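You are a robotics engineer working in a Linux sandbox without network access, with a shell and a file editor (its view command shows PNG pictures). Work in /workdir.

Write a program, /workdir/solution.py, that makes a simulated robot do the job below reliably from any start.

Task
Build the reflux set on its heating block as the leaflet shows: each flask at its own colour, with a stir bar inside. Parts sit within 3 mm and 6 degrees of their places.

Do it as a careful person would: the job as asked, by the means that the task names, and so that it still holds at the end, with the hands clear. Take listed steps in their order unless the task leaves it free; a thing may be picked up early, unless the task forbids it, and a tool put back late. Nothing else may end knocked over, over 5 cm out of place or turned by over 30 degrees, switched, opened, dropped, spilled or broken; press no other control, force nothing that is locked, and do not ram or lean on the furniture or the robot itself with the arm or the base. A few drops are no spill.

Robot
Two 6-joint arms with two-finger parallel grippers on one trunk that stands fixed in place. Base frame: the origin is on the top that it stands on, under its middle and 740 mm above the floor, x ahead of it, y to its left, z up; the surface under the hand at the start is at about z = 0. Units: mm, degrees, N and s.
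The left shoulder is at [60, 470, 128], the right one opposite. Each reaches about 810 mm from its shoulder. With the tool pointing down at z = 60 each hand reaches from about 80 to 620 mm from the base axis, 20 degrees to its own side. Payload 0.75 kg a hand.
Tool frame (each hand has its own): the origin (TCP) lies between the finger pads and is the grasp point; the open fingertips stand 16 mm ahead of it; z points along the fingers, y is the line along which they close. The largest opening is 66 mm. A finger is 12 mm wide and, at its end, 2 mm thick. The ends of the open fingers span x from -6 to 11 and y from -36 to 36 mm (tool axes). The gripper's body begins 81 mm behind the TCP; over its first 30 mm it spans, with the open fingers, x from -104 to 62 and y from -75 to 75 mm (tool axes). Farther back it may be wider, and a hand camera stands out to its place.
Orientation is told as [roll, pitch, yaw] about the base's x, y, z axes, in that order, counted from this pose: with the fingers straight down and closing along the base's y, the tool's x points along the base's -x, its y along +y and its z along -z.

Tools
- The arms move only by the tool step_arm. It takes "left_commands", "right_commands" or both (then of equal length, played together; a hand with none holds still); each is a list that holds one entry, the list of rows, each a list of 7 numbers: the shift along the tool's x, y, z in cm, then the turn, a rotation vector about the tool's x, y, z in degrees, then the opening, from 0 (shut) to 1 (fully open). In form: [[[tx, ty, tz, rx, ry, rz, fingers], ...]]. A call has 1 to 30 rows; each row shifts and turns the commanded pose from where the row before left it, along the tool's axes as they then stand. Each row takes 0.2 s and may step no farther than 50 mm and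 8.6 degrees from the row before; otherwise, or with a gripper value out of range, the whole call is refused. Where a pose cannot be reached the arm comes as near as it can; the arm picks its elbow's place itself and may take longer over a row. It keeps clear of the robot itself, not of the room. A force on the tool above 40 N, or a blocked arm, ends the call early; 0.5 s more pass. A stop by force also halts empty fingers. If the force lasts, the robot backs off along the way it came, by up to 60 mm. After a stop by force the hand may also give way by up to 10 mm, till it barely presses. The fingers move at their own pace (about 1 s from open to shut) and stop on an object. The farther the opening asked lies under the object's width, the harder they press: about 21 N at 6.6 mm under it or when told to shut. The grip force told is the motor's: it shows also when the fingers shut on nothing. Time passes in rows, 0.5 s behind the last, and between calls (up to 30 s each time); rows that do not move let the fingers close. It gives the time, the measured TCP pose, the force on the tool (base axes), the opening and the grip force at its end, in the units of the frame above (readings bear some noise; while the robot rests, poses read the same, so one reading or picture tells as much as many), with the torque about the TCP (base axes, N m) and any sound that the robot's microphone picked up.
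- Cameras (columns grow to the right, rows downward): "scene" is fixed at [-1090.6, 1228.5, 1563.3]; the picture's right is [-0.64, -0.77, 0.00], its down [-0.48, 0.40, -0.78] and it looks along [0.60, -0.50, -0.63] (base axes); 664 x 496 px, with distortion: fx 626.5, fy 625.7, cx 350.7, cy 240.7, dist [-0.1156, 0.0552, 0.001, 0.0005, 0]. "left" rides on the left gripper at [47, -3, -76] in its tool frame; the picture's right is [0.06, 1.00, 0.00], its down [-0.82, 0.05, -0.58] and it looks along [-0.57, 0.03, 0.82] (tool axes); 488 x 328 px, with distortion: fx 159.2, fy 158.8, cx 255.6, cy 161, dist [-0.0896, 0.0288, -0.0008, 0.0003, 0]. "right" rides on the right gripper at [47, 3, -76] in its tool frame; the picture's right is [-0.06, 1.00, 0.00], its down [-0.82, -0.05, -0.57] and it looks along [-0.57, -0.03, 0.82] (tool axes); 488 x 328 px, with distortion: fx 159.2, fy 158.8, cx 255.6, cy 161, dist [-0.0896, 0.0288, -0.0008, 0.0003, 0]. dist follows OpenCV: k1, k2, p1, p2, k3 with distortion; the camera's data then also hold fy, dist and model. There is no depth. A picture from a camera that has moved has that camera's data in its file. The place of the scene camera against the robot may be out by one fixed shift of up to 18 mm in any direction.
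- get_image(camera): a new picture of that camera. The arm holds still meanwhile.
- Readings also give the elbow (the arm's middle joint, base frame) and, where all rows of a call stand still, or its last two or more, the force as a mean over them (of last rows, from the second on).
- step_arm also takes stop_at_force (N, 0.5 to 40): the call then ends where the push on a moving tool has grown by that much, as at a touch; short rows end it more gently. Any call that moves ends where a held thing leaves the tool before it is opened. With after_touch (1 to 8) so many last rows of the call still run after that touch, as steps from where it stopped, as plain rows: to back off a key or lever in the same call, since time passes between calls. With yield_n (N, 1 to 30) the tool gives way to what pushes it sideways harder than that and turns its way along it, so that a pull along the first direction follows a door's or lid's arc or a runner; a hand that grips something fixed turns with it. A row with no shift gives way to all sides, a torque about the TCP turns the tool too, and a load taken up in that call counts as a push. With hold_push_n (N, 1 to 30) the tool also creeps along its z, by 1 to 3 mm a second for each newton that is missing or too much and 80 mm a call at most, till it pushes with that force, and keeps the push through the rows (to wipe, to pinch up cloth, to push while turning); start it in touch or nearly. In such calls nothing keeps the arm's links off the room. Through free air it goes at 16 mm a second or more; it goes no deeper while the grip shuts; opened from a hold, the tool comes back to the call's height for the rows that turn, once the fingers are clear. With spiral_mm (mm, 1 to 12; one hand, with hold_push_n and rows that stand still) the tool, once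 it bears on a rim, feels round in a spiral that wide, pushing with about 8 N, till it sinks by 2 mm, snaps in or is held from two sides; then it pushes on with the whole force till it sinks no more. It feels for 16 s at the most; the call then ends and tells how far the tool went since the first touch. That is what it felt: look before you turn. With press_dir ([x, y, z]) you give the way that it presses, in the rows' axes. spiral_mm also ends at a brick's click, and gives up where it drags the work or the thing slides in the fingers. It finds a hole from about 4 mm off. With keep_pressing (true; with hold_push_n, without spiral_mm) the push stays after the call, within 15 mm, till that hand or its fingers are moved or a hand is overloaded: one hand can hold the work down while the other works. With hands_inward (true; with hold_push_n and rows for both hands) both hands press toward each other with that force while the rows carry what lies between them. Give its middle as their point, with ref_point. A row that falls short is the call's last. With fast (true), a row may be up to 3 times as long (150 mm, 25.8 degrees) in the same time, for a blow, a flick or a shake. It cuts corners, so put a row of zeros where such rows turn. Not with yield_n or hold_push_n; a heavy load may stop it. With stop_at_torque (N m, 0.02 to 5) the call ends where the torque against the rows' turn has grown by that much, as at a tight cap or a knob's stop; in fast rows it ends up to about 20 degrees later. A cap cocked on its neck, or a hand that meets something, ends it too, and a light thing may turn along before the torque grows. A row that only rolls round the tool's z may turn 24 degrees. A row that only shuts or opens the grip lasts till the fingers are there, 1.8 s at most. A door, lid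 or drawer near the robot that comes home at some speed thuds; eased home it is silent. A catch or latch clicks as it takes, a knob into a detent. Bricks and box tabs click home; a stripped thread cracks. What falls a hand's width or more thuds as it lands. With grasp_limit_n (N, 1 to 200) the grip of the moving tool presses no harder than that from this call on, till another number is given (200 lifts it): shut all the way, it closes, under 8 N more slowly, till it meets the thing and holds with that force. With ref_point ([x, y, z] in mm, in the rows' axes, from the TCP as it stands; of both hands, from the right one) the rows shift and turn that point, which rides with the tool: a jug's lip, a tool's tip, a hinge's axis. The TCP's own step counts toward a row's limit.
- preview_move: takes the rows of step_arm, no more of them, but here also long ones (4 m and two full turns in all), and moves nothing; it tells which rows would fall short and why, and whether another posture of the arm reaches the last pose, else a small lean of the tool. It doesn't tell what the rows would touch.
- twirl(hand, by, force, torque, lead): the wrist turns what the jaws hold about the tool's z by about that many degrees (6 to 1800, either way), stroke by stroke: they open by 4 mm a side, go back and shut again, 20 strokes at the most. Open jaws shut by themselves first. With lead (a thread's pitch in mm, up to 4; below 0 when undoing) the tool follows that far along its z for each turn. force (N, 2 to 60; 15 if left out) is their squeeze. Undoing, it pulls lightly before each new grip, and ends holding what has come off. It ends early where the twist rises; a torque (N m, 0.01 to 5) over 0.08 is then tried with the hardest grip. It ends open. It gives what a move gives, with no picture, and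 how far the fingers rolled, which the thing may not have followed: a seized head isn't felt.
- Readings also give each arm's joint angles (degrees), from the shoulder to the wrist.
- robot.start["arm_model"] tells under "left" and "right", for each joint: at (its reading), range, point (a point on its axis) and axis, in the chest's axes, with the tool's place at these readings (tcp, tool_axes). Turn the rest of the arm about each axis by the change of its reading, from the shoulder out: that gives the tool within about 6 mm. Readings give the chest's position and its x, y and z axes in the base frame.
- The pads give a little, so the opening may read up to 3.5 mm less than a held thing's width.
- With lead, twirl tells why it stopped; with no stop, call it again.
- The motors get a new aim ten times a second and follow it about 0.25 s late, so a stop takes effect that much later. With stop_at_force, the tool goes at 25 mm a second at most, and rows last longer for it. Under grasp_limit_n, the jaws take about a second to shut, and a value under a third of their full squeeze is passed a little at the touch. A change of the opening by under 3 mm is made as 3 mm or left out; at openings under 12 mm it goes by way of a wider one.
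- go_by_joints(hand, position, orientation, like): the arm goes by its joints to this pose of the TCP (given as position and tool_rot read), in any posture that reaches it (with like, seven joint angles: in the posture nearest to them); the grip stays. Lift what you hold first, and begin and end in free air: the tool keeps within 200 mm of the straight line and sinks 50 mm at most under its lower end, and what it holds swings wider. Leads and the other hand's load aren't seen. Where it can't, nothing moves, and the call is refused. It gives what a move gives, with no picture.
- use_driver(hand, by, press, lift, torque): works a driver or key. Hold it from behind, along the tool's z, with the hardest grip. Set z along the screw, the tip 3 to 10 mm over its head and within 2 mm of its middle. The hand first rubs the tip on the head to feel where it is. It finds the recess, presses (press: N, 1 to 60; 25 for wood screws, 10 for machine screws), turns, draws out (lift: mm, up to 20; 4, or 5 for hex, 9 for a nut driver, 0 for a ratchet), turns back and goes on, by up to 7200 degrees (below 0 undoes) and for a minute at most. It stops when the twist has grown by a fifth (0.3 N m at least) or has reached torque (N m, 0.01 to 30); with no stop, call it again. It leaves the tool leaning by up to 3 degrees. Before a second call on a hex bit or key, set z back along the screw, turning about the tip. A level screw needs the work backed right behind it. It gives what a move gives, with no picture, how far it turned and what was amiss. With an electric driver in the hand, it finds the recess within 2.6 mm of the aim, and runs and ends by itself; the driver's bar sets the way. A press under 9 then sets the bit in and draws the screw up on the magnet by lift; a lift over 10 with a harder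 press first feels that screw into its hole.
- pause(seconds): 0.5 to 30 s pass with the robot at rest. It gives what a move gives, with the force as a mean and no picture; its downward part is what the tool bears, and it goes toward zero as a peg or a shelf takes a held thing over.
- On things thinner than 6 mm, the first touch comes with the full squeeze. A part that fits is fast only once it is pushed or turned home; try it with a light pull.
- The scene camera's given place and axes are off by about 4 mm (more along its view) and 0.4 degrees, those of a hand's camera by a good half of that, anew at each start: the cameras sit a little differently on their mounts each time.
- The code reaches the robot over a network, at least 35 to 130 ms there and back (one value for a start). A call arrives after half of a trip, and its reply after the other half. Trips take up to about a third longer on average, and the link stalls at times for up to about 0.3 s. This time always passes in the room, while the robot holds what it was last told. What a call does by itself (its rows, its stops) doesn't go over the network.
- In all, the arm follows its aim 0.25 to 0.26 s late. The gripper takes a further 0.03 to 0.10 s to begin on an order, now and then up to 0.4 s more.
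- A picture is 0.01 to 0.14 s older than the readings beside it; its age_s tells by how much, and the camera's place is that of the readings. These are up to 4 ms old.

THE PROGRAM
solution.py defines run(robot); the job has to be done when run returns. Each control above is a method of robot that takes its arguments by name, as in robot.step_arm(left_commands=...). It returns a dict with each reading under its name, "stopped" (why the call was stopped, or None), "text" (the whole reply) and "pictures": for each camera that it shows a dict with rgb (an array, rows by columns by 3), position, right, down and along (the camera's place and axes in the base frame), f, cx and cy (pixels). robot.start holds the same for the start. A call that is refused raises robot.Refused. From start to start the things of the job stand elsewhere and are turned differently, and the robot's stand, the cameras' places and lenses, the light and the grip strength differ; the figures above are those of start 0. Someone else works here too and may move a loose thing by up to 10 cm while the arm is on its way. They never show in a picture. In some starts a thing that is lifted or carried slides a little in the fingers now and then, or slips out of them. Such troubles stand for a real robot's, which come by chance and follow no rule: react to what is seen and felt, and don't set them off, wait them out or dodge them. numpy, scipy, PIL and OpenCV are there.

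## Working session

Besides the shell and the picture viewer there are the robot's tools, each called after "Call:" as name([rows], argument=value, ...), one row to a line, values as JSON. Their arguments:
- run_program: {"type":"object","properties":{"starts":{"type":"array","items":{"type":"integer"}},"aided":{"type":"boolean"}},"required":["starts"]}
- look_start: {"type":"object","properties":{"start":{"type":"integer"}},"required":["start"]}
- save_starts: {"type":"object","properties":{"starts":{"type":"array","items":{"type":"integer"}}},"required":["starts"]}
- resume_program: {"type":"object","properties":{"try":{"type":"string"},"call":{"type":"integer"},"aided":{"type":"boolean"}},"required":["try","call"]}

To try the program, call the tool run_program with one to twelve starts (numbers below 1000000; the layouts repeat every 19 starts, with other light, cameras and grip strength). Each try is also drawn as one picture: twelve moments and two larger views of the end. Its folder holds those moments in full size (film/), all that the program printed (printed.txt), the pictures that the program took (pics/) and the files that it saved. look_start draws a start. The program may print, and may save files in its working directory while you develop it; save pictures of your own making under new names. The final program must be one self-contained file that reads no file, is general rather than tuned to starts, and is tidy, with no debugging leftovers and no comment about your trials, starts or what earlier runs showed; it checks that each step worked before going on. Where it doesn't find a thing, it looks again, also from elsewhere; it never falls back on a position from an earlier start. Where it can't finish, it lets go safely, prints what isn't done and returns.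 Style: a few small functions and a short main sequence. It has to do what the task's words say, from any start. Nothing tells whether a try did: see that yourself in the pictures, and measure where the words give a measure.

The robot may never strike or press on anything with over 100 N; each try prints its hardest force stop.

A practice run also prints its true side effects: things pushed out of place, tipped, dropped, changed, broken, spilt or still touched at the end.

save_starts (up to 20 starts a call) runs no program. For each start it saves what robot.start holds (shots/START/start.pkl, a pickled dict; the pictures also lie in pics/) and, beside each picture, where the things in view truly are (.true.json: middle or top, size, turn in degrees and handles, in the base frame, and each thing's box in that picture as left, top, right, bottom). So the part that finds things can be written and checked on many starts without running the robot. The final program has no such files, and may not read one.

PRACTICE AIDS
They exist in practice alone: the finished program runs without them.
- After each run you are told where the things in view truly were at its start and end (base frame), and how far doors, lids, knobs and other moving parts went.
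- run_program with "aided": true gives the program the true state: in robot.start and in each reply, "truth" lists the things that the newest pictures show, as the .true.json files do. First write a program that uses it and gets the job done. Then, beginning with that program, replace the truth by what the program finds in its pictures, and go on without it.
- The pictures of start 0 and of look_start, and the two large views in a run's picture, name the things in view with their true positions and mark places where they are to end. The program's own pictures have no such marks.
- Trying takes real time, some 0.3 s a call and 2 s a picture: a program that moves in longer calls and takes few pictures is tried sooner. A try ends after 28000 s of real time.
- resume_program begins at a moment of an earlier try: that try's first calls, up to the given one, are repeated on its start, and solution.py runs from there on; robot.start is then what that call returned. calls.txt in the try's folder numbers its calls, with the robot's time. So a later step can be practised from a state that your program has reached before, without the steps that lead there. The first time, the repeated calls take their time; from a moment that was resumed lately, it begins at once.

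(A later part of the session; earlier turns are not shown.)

View /workdir/v/g0.png

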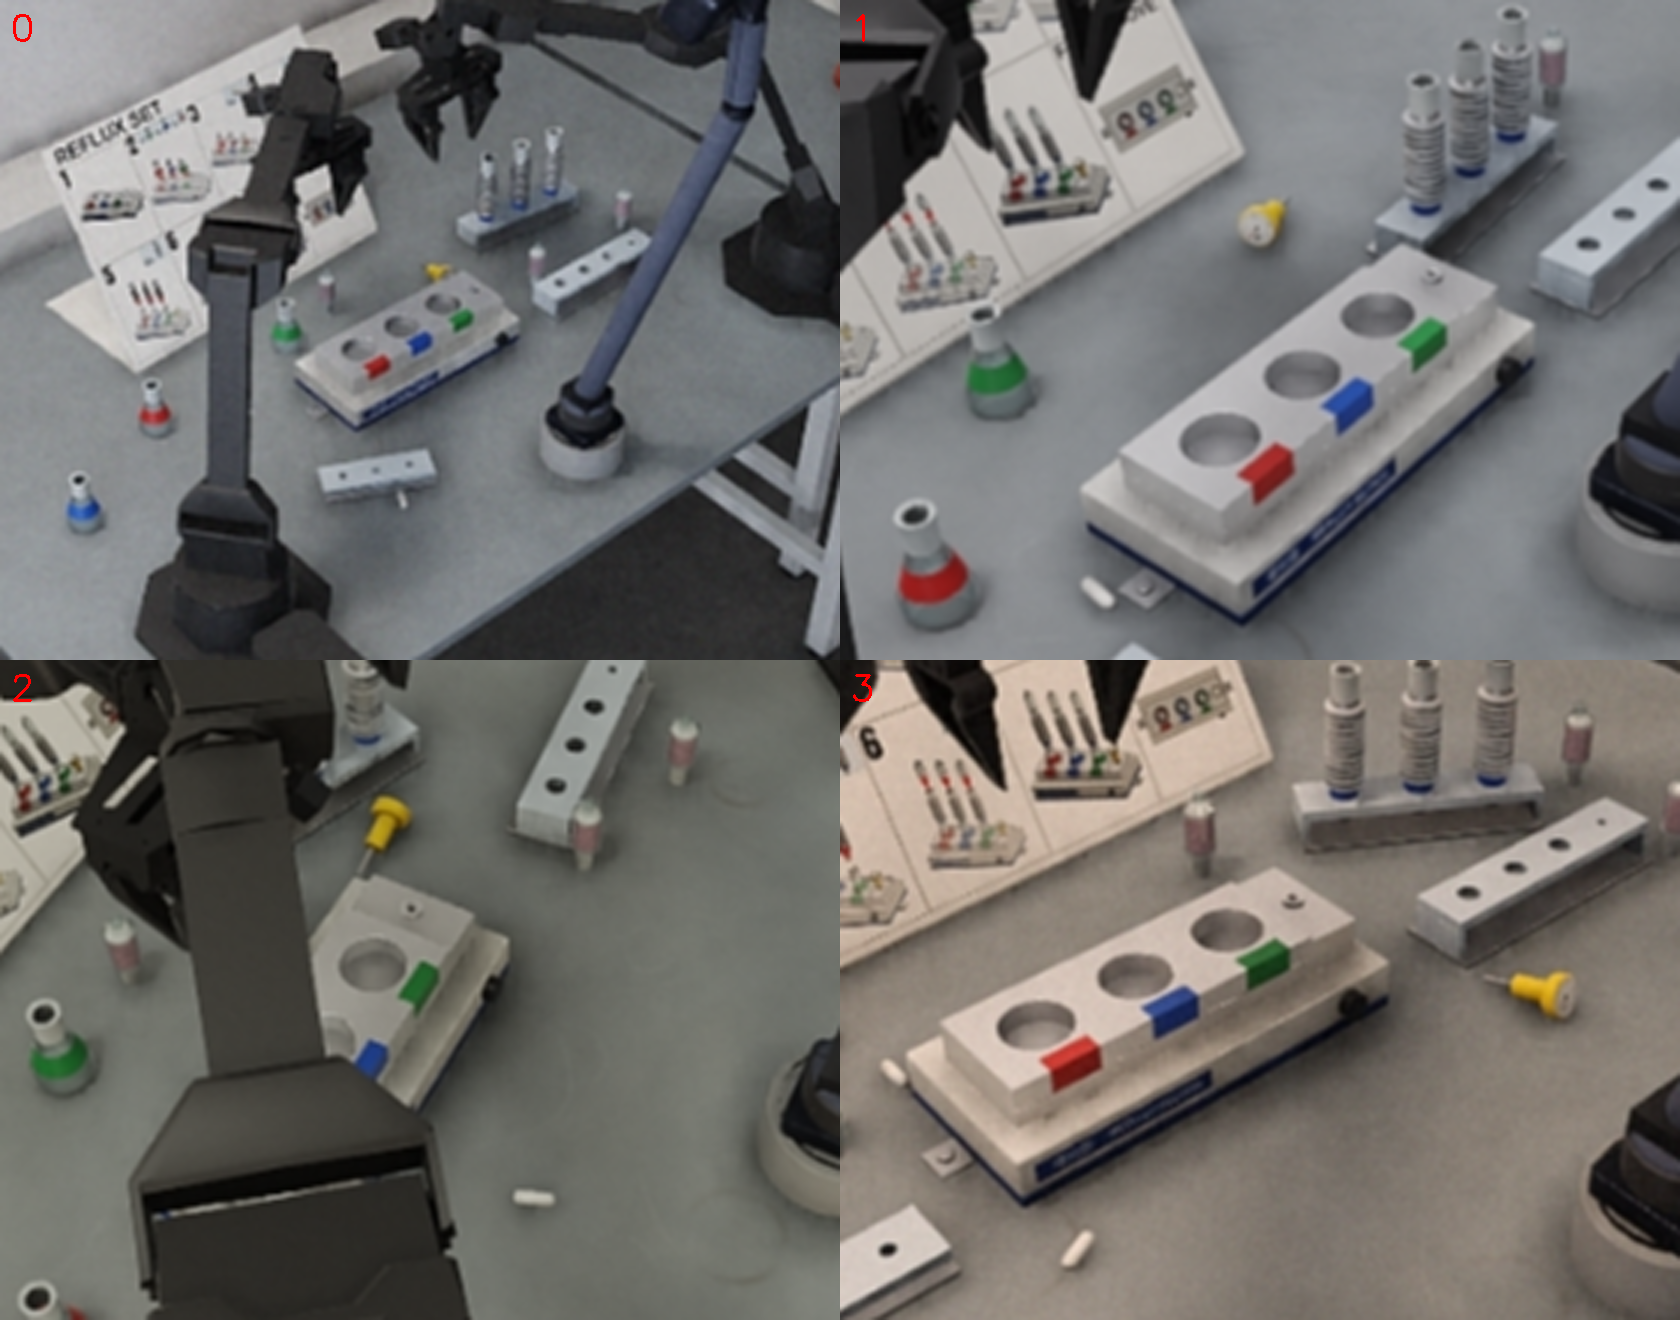

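View /workdir/v/g2.png

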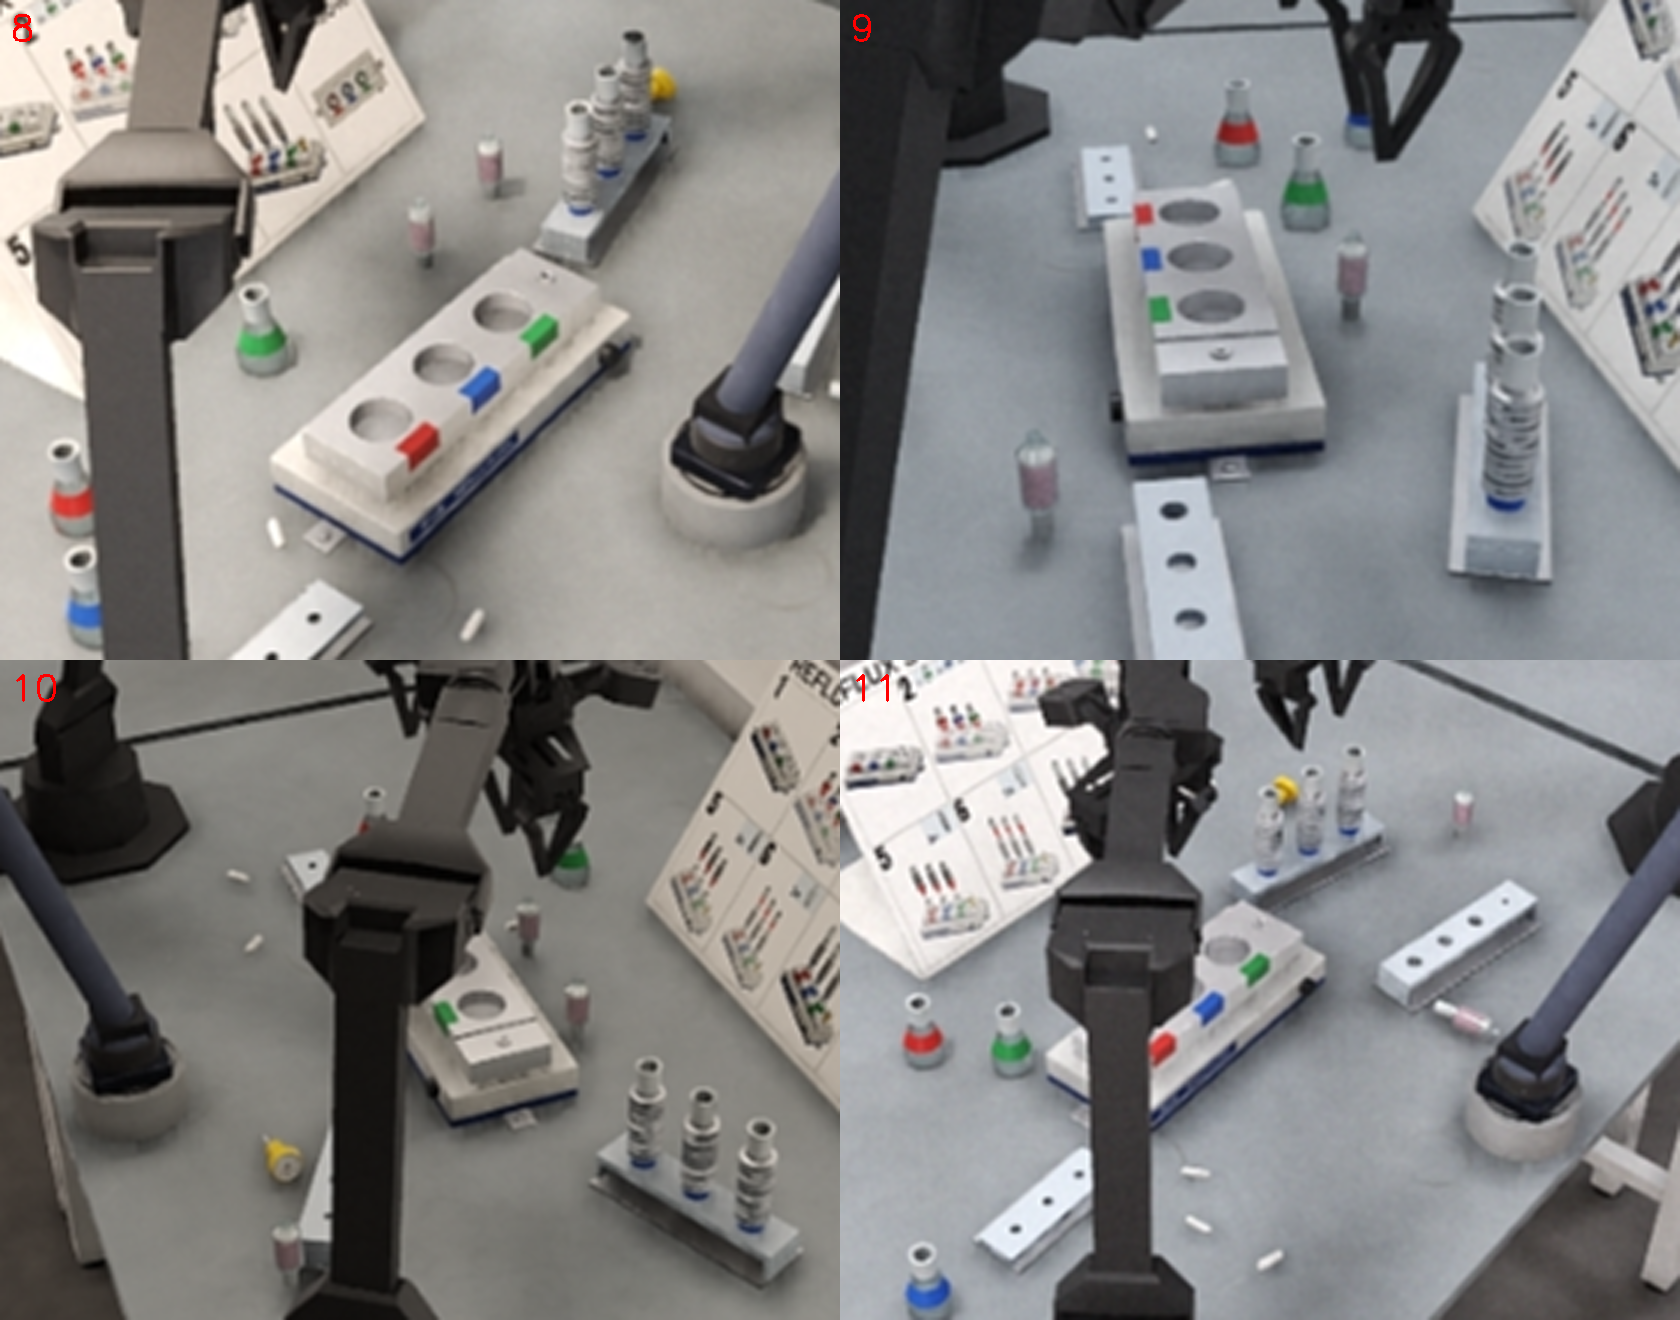

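View /workdir/v/g3.png

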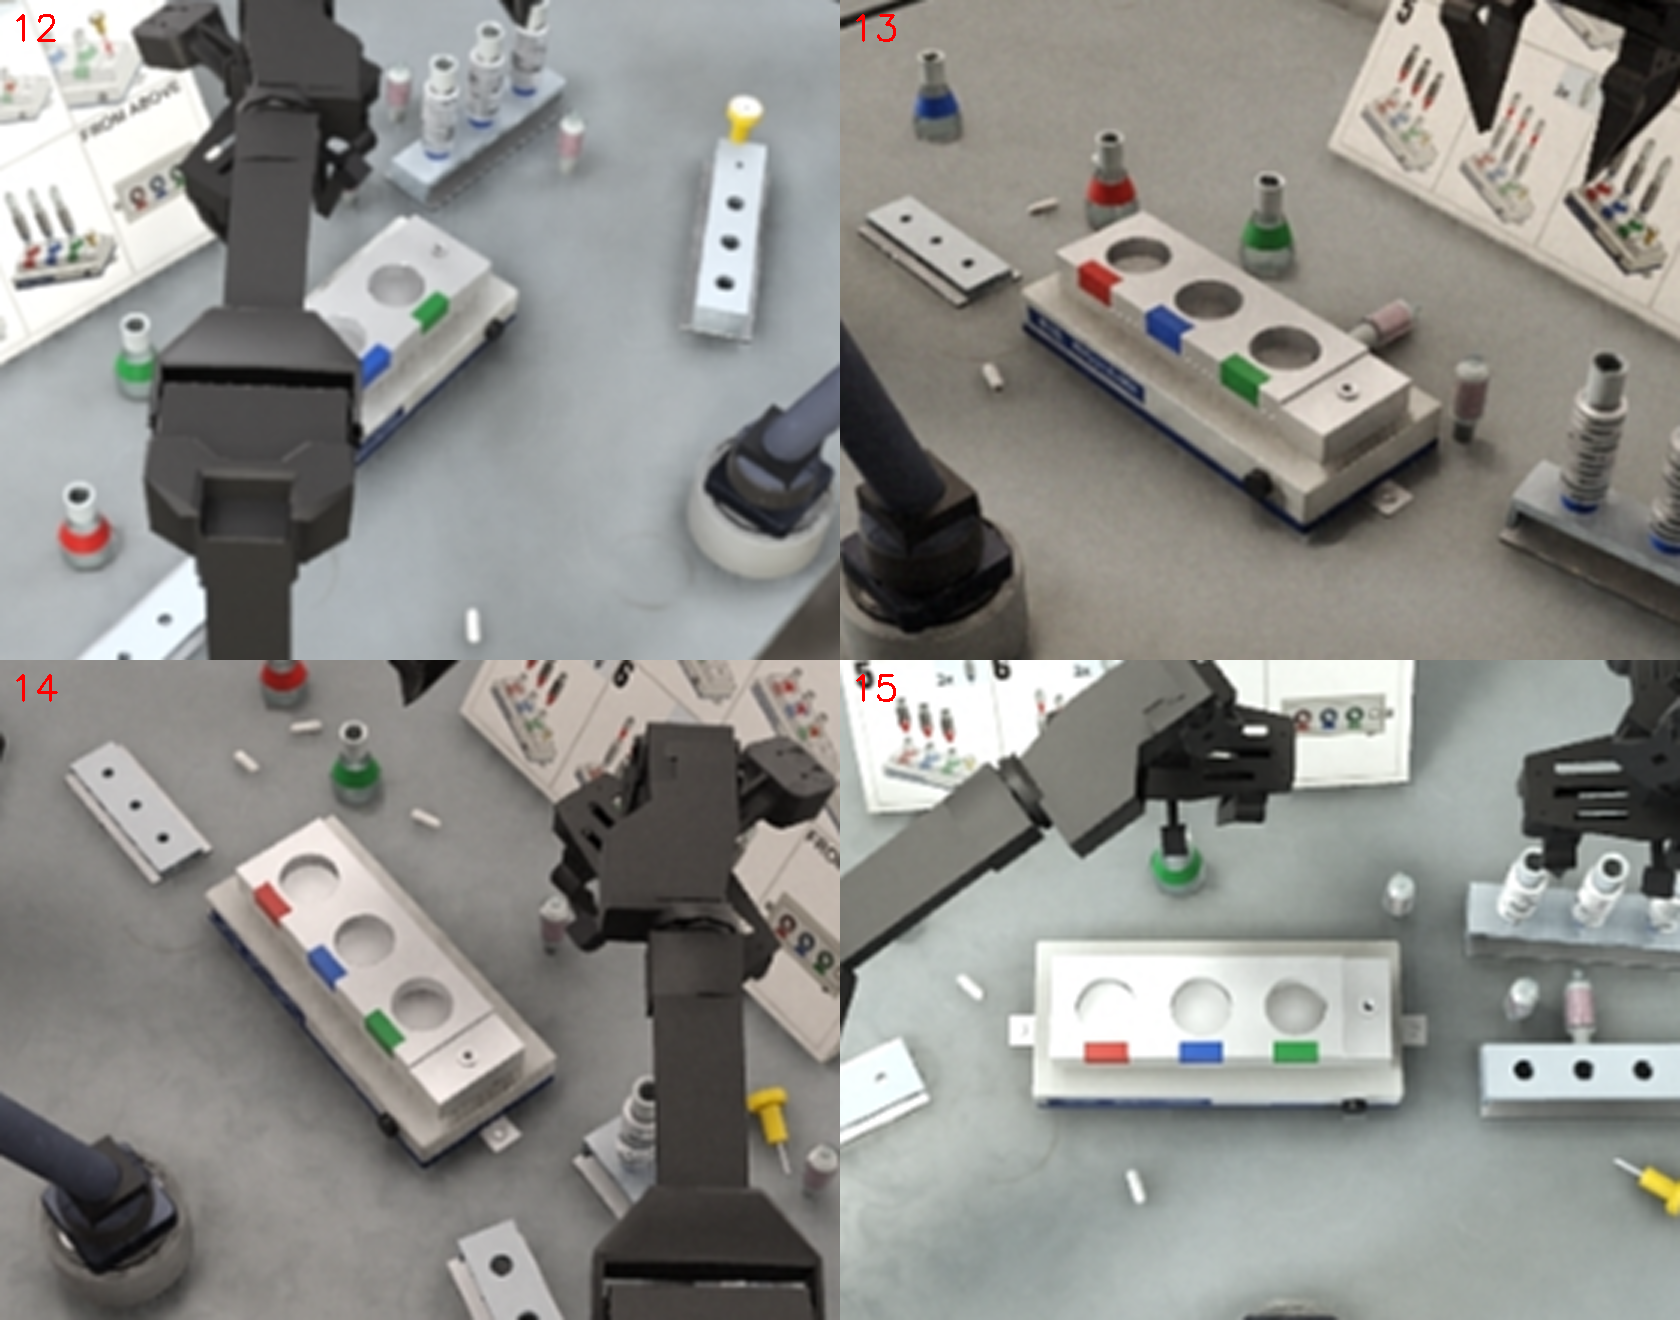

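View /workdir/v/g4.png

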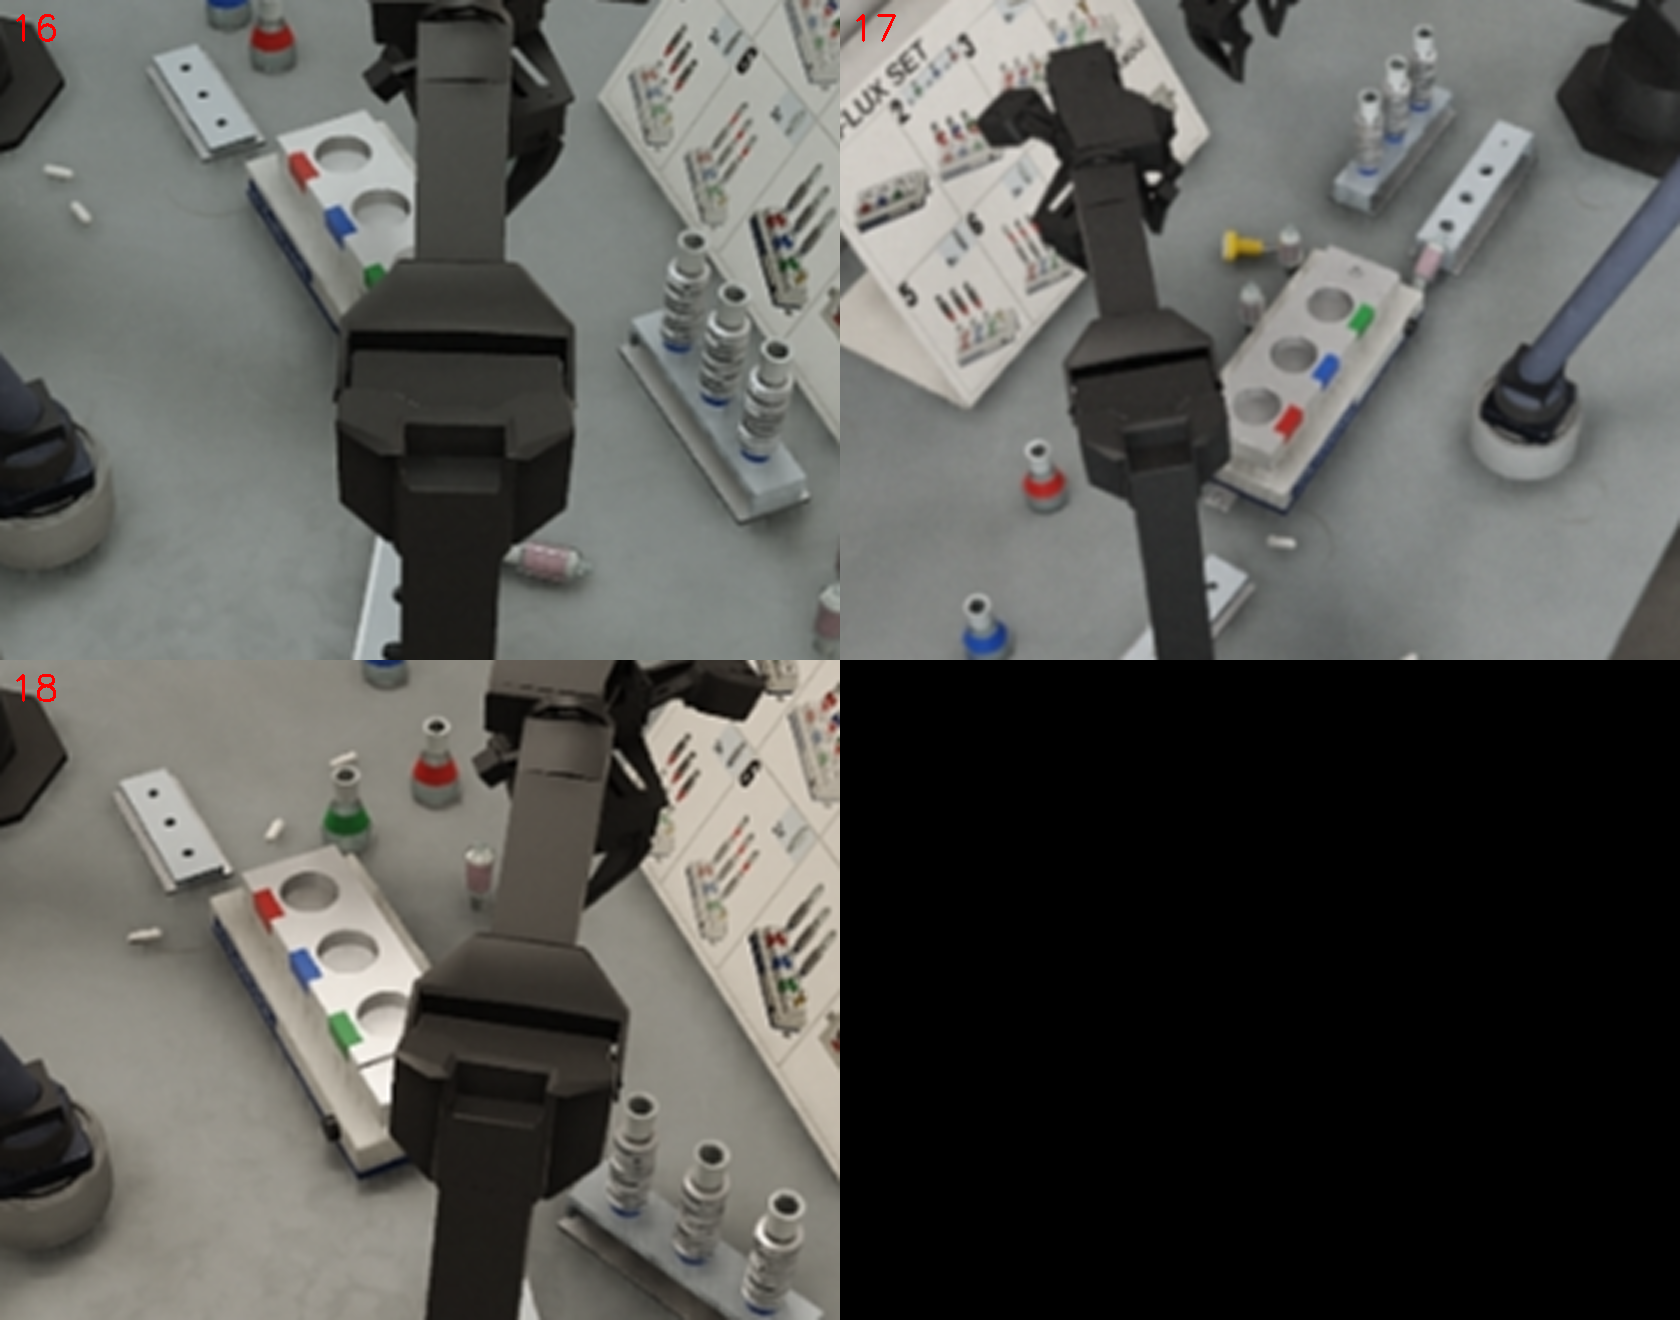

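```bash
cd /workdir; cat > geo.py <<'E'
import numpy as np, json, cv2
from scipy.spatial.transform import Rotation as Rot
from scipy.optimize import least_squares
def camRt(j):
    R=np.array([j['right'],j['down'],j['along']],float).T
    u,_,v=np.linalg.svd(R)
    return u@v,np.array(j['position'],float)
def proj(j,R,t,P):
    p=(np.asarray(P,float)-t)@R
    x=p[...,0]/p[...,2];y=p[...,1]/p[...,2]
    k1,k2,p1,p2,k3=j['dist'];r2=x*x+y*y
    d=1+k1*r2+k2*r2*r2+k3*r2**3
    return np.stack([j['cx']+j['f']*(x*d+2*p1*x*y+p2*(r2+2*x*x)),j['cy']+j['fy']*(y*d+p1*(r2+2*y*y)+2*p2*x*y)],-1)
def corners(t):
    s=np.array(t['size'])/2
    c=np.array([[a,b,d] for a in(-1,1) for b in(-1,1) for d in(-1,1)])*s
    return c@Rot.from_euler('z',t['yaw'],degrees=True).as_matrix().T+t['centre']
E
python3 - <<'E'
from geo import *
for s in range(0,8):
  for c in ['scene','left','right']:
    j=json.load(open(f'shots/{s}/pics/000_{c}.json'));T=json.load(open(f'shots/{s}/pics/000_{c}.true.json'))['things']
    R,t=camRt(j)
    W,H=(664,496) if c=='scene' else (488,328)
    T=[x for x in T if 'box' in x and x['tilt']==0 and 'leaflet' not in x['name'] and x['box'][0]>0 and x['box'][1]>0 and x['box'][2]<W and x['box'][3]<H]
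    def res(v):
        R2=Rot.from_rotvec(v[:3],degrees=True).as_matrix()@R
        r=[]
        for x in T:
            u=proj(j,R2,t+v[3:],corners(x));b=np.array(x['box'])
            r+=list((u.min(0)+u.max(0))/2-(b[:2]+b[2:])/2)
        return np.r_[r,v[3:]*.02]
    o=least_squares(res,np.zeros(6),loss='soft_l1')
    print(s,c,len(T),np.round(o.x,1),np.round(np.sqrt(np.mean(res(np.zeros(6))**2)),2),np.round(np.sqrt(np.mean(o.fun**2)),2),j['f'],j['cx'],j['cy'],j['dist'][:2])
E
```

```text
0 scene 12 [  0.5   0.7  -0.4  14.8 -13.4  26.3] 2.73 0.7 626.5 350.7 240.7 [-0.1156, 0.0552]
0 left 3 [ 1.4 -0.7 -0.6 -2.5 -2.2  8.8] 3.05 0.36 159.2 255.6 161.0 [-0.0896, 0.0288]
0 right 8 [-0.2  1.9  4.  14.3 -5.2  6. ] 8.27 1.03 159.2 255.6 161.0 [-0.0896, 0.0288]
1 scene 11 [  2.5  -0.   -0.2   3.4 -32.1  28.6] 5.31 3.1 555.0 350.7 240.7 [-0.1156, 0.0552]
1 left 2 [ 0.6 -3.1 -2.4 -1.9 -3.7  6.7] 6.86 0.06 159.2 255.6 161.0 [-0.0896, 0.0288]
1 right 6 [ 1.7  1.8 -3.7  0.6 -3.8  9.6] 7.62 0.99 159.2 255.6 161.0 [-0.0896, 0.0288]
2 scene 11 [  2.5   1.9   0.1  30.1 -39.   43.4] 5.64 4.5 532.7 350.7 240.7 [-0.1156, 0.0552]
2 left 9 [  3.4  -7.4   2.2 -19.   -3.7  -1.1] 12.82 3.5 159.2 255.6 161.0 [-0.0896, 0.0288]
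2 right 5 [  2.   -5.7   4.7 -40.   -2.8 -11.9] 7.67 0.57 159.2 255.6 161.0 [-0.0896, 0.0288]
3 scene 12 [-0.3  1.  -1.8 25.7 42.3 14.8] 6.49 2.42 537.2 350.7 240.7 [-0.1156, 0.0552]
3 left 6 [ -2.5  -1.1   1.3 -13.1   0.8   4.1] 8.55 0.82 159.2 255.6 161.0 [-0.0896, 0.0288]
3 right 8 [-2.1 -1.7 -0.5 -7.2 -3.5  3.4] 6.85 1.13 159.2 255.6 161.0 [-0.0896, 0.0288]
4 scene 11 [  1.9   0.5   0.1   2.4 -10.8  15.1] 4.84 1.08 438.5 350.7 240.7 [-0.1156, 0.0552]
4 left 8 [ 0.2 -0.5  2.7  6.9  5.6  9. ] 7.89 1.92 159.2 255.6 161.0 [-0.0896, 0.0288]
4 right 7 [  0.1   2.6  -1.   -6.9 -14.   -3.9] 8.67 0.84 159.2 255.6 161.0 [-0.0896, 0.0288]
5 scene 10 [  1.6   1.8   0.4   8.8 -11.7  54.5] 4.17 2.53 626.5 350.7 240.7 [-0.1156, 0.0552]
5 left 6 [  1.4 -13.   -1.3 -53.5  -1.3 -16.1] 8.64 2.38 159.2 255.6 161.0 [-0.0896, 0.0288]
5 right 7 [ -0.   -6.6   0.2 -24.8  -4.  -16.1] 3.67 1.05 159.2 255.6 161.0 [-0.0896, 0.0288]
6 scene 12 [  1.4  -2.1   0.3 -27.5 -16.3  -7.8] 4.14 0.86 520.3 350.7 240.7 [-0.1156, 0.0552]
6 left 5 [-3.3  3.4  3.6  7.   3.6  8.7] 9.58 0.36 159.2 255.6 161.0 [-0.0896, 0.0288]
6 right 7 [-0.2  1.7  0.8  7.4 -8.3  5.5] 3.4 0.85 159.2 255.6 161.0 [-0.0896, 0.0288]
7 scene 12 [  0.7   1.    0.2  39.    3.  -17.9] 1.58 0.93 626.5 350.7 240.7 [-0.1156, 0.0552]
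7 left 5 [ -2.8   0.2  -0.9 -12.4  20.8   6.1] 11.78 0.94 159.2 255.6 161.0 [-0.0896, 0.0288]
7 right 7 [ -0.   -2.1   0.9 -11.7   1.1   3.5] 1.76 1.03 159.2 255.6 161.0 [-0.0896, 0.0288]
```

```bash
cd /workdir; cat > solution.py <<'E'
import time, numpy as np
def run(robot):
    print([a for a in dir(robot) if not a.startswith('_')])
    print({k:v for k,v in robot.start.items() if k not in('pictures','text','arm_model')})
    t=time.time()
    r=robot.step_arm(left_commands=[[[0,0,-1,0,0,0,1]]*3])
    print(time.time()-t, r['text'], list(r['pictures']), list(r))
    t=time.time()
    r=robot.get_image(camera='left')
    print(time.time()-t, r['text'], list(r['pictures']), list(r))
    print(r.get('truth'))
    r=robot.preview_move(left_commands=[[[0,0,-1,0,0,0,1],[0,0,0,0,80,0,1],[-90,0,0,0,0,0,1]]])
    print(r)
    r=robot.go_by_joints(hand='left',position=[300,200,250],orientation=[0,-30,20])
    print(r['text'])
    r=robot.pause(seconds=1)
    print(r['text'])
    r=robot.step_arm(left_commands=[[[0,0,0,0,0,0,0]]])
    print(r['text'])
    r=robot.get_image(camera='left')
E
```

```text
(no output)
```

Call:
run_program(starts=[1], aided=true)

```text
start 1: the program ran to its end; ended at 7 s after 7 calls; force stops 0; side effects: none; picture: runs/002_start1/film.png
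truly, at the start (base frame, mm): red-banded flask middle [291.0, 271.0, 34.0], turned -98.0 degrees; short stir bar middle [309.0, 381.0, 4.0], turned 142.0 degrees; air condenser middle [284.0, -149.0, 70.0], turned -86.0 degrees; guard tube middle [72.0, -187.0, 34.0], turned 175.0 degrees; blue-banded flask middle [251.0, 366.0, 34.0], turned 98.0 degrees; short stir bar middle [12.0, 222.0, 4.0], turned -33.0 degrees; air condenser middle [288.0, -204.0, 70.0], turned -86.0 degrees; guard tube middle [320.0, -355.0, 34.0], turned -111.0 degrees; green-banded flask middle [395.0, 138.0, 34.0], turned -158.0 degrees; short stir bar middle [225.0, 216.0, 4.0], turned -98.0 degrees; air condenser middle [291.0, -259.0, 70.0], turned -86.0 degrees; dial thermometer middle [387.0, -105.0, 8.0], turned -156.0 degrees; condenser stand middle [288.0, -204.0, 15.0], turned -86.0 degrees; reflux leaflet middle [557.0, 55.0, 133.0], turned -90.0 degrees; guard tube stand middle [168.0, -240.0, 17.0], turned -90.0 degrees; stir bar stand middle [158.0, 300.0, 7.0], turned -90.0 degrees
truly, at the end (base frame, mm): red-banded flask middle [291.0, 271.0, 34.0], turned -98.0 degrees; short stir bar middle [309.0, 381.0, 4.0], turned 142.0 degrees; air condenser middle [284.0, -149.0, 70.0], turned -86.0 degrees; guard tube middle [72.0, -187.0, 34.0], turned 175.0 degrees; blue-banded flask middle [251.0, 366.0, 34.0], turned 98.0 degrees; short stir bar middle [12.0, 222.0, 4.0], turned -33.0 degrees; air condenser middle [288.0, -204.0, 70.0], turned -86.0 degrees; guard tube middle [320.0, -355.0, 34.0], turned -111.0 degrees; green-banded flask middle [395.0, 138.0, 34.0], turned -158.0 degrees; short stir bar middle [225.0, 216.0, 4.0], turned -98.0 degrees; air condenser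 middle [291.0, -259.0, 70.0], turned -86.0 degrees; dial thermometer middle [387.0, -105.0, 8.0], turned -156.0 degrees; condenser stand middle [288.0, -204.0, 15.0], turned -86.0 degrees; stir bar stand middle [158.0, 300.0, 7.0], turned -90.0 degrees; guard tube stand middle [168.0, -240.0, 17.0], turned -90.0 degrees; reflux leaflet middle [557.0, 55.0, 133.0], turned -90.0 degrees
 17.0], 'size': [188.0, 56.0, 34.0], 'yaw': -90.0, 'tilt': 0, 'foot_top_z': [0.0, 34.0]}, {'name': 'stir bar stand', 'centre': [158.0, 300.0, 7.0], 'size': [132.0, 56.0, 14.0], 'yaw': -90.0, 'tilt': 0, 'foot_top_z': [0.0, 14.0]}], 'pictures': {}}
t: 3.1
left_position: [301.3, 198.9, 241.7]
left_tool_rot: [1.7, -29.2, 19.3]
left_wrist_force: [5.1, -7.3, 2.8]
left_wrist_torque: [0.08, 0.16, -0.05]
left_finger_gap: 66.0
left_finger_force: 0.0
left_joint angles: [63.9, -2.9, 0.0, 95.7, -29.2, 85.9, 85.3]
left_elbow: [79.9, 430.0, 430.9]
right_position: [334.1, -110.9, 232.4]
right_tool_rot: [-0.9, 0.7, 0.5]
right_wrist_force: [3.1, 5.0, 3.1]
right_wrist_torque: [-0.09, 0.05, 0.0]
right_finger_gap: 66.0
right_finger_force: 0.1
right_joint angles: [52.6, 20.1, 0.0, 61.7, 0.1, 99.4, 52.1]
right_elbow: [156.0, -344.0, 389.0]
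chest position: [0.0, 0.1, 128.0]
chest axes: [[1.0, 0.0, 0.0], [0.0, 1.0, 0.0], [0.0, 0.0, 1.0]]
t: 4.7
left_position: [301.1, 199.3, 241.4]
left_tool_rot: [1.7, -29.5, 19.5]
left_wrist_force: [4.8, -7.5, 2.3]
left_mean force: [4.65, -7.77, 3.32]
left_wrist_torque: [0.1, 0.17, -0.03]
left_finger_gap: 66.0
left_finger_force: 0.1
left_joint angles: [64.0, -2.9, 0.0, 95.9, -29.5, 85.9, 85.8]
left_elbow: [79.1, 429.9, 431.0]
right_position: [334.1, -111.0, 232.3]
right_tool_rot: [-0.9, 0.7, 0.5]
right_wrist_force: [2.7, 4.1, 2.3]
right_mean force: [2.94, 4.52, 3.14]
right_wrist_torque: [-0.1, 0.06, -0.02]
right_finger_gap: 66.0
right_finger_force: 0.1
right_joint angles: [52.6, 20.1, 0.0, 61.7, 0.1, 99.4, 52.1]
right_elbow: [156.0, -344.0, 389.0]
chest position: [0.0, 0.1, 128.0]
chest axes: [[1.0, 0.0, 0.0], [0.0, 1.0, 0.0], [0.0, 0.0, 1.0]]
t: 6.4
left_position: [301.1, 199.2, 241.8]
left_tool_rot: [1.4, -29.5, 19.5]
left_wrist_force: [4.5, -6.7, 2.2]
left_mean force: [4.25, -7.06, 3.07]
left_wrist_torque: [0.13, 0.07, -0.05]
left_finger_gap: 0.0
left_finger_force: 22.8
left_joint angles: [64.1, -3.1, 0.0, 96.0, -29.5, 85.8, 85.8]
left_elbow: [79.0, 431.1, 431.0]
right_position: [334.1, -111.1, 232.2]
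right_tool_rot: [-0.9, 0.7, 0.5]
right_wrist_force: [3.2, 3.3, 2.3]
right_mean force: [3.06, 4.03, 2.59]
right_wrist_torque: [-0.08, 0.06, -0.04]
right_finger_gap: 66.0
right_finger_force: 0.1
right_joint angles: [52.6, 20.1, 0.0, 61.8, 0.1, 99.4, 52.1]
right_elbow: [156.0, -344.0, 389.0]
left joints allow a turn about the tool's z of: [260.0, -90.0]
chest position: [0.0, 0.1, 128.0]
chest axes: [[1.0, 0.0, 0.0], [0.0, 1.0, 0.0], [0.0, 0.0, 1.0]]
```

```bash
cd /workdir; ls -R runs/002_start1 | head -40; cut -c1-700 runs/002_start1/printed.txt | grep -v -E "^(right_|chest|left_(wrist|elbow|finger))" | head -50; cat runs/002_start1/calls.txt | cut -c1-200
```

```text
runs/002_start1:
calls.txt
film
film.png
pics
printed.txt
solution.py

runs/002_start1/film:
00_0s.png
01_0s.png
02_0s.png
03_6s.png
04_6s.png
05_6s.png
06_6s.png
07_6s.png
08_6s.png
09_7s.png
10_7s.png
11_7s.png

runs/002_start1/pics:
000_left.json
000_left.png
000_right.json
000_right.png
000_scene.json
000_scene.png
002_left.json
002_left.png
008_left.json
008_left.png
['Refused', 'start']
{'stopped': None, 't': 0.0, 'left_position': [329.2, 128.7, 233.2], 'left_tool_rot': [1.0, 0.9, -0.2], 'left_wrist_force': [-0.1, 0.2, -0.1], 'left_wrist_torque': [0.02, -0.03, -0.01], 'left_finger_gap': 66.0, 'left_finger_force': 0.1, 'left_joint angles': [51.7, 16.3, 0.0, 67.3, 0.1, 97.8, 51.5], 'left_elbow': [147.1, 358.9, 399.0], 'right_position': [333.7, -111.4, 232.7], 'right_tool_rot': [-1.1, 0.8, 0.5], 'right_wrist_force': [-0.1, 0.3, -0.3], 'right_wrist_torque': [0.05, 0.01, 0.0], 'right_finger_gap': 66.0, 'right_finger_force': 0.1, 'right_joint angles': [52.6, 20.1, 0.0, 61.6, 0.1, 99.7, 52.1], 'right_elbow': [157.1, -344.0, 389.0], 'chest position': [0.0, 0.1, 128.0], 'chest axes'
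0.36011695861816406 t: 1.2
left_position: [328.4, 129.3, 263.6]
left_tool_rot: [0.9, 0.8, -0.2]
left_joint angles: [51.7, 17.1, 0.0, 60.2, 0.1, 103.9, 51.5]
left joints allow a turn about the tool's z of: [220.0, -120.0]
0.5334277153015137 taken ['left'] ['stopped', 'text', 'taken', 'truth', 'pictures']
[{'name': 'red-banded flask', 'centre': [291.0, 271.0, 34.0], 'size': [42.0, 42.0, 68.0], 'yaw': -98.0, 'tilt': 0, 'foot_top_z': [0.0, 68.0]}, {'name': 'short stir bar', 'centre': [309.0, 381.0, 4.0], 'size': [8.0, 8.0, 25.0], 'yaw': 142.0, 'tilt': 90, 'foot_top_z': [-2.0, 10.0]}, {'name': 'air condenser', 'centre': [284.0, -149.0, 70.0], 'size': [28.0, 28.0, 120.0], 'yaw': -86.0, 'tilt': 0, 'foot_top_z': [10.0, 130.0]}, {'name': 'guard tube', 'centre': [72.0, -187.0, 34.0], 'size': [22.0, 22.0, 68.0], 'yaw': 175.0, 'tilt': 0, 'foot_top_z': [0.0, 68.0]}, {'name': 'blue-banded flask', 'centre': [251.0, 366.0, 34.0], 'size': [42.0, 42.0, 68.0], 'yaw': 98.0, 'tilt': 0, 'foot_top_z': [0.0, 68.0]
{'stopped': None, 'text': 'left hand would fall short: row 2, 3 (row 2: joint 5 at its end (1 is at the shoulder); short by 2.0 mm and 58.0 degrees; no clear posture reaches the last pose from here)', 'left hand would fall short': 'row 2, 3 (row 2: joint 5 at its end (1 is at the shoulder); short by 2.0 mm and 58.0 degrees; no clear posture reaches the last pose from here)', 'truth': [{'name': 'red-banded flask', 'centre': [291.0, 271.0, 34.0], 'size': [42.0, 42.0, 68.0], 'yaw': -98.0, 'tilt': 0, 'foot_top_z': [0.0, 68.0]}, {'name': 'short stir bar', 'centre': [309.0, 381.0, 4.0], 'size': [8.0, 8.0, 25.0], 'yaw': 142.0, 'tilt': 90, 'foot_top_z': [-2.0, 10.0]}, {'name': 'air condenser', 'cent
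t: 3.1
left_position: [301.3, 198.9, 241.7]
left_tool_rot: [1.7, -29.2, 19.3]
left_joint angles: [63.9, -2.9, 0.0, 95.7, -29.2, 85.9, 85.3]
t: 4.7
left_position: [301.1, 199.3, 241.4]
left_tool_rot: [1.7, -29.5, 19.5]
left_mean force: [4.65, -7.77, 3.32]
left_joint angles: [64.0, -2.9, 0.0, 95.9, -29.5, 85.9, 85.8]
t: 6.4
left_position: [301.1, 199.2, 241.8]
left_tool_rot: [1.4, -29.5, 19.5]
left_mean force: [4.25, -7.06, 3.07]
left_joint angles: [64.1, -3.1, 0.0, 96.0, -29.5, 85.8, 85.8]
left joints allow a turn about the tool's z of: [260.0, -90.0]
1 1.2 s step_arm
2 1.4 s get_image
3 1.5 s preview_move
4 3.1 s go_by_joints
5 4.7 s pause
6 6.4 s step_arm
7 6.5 s get_image
```

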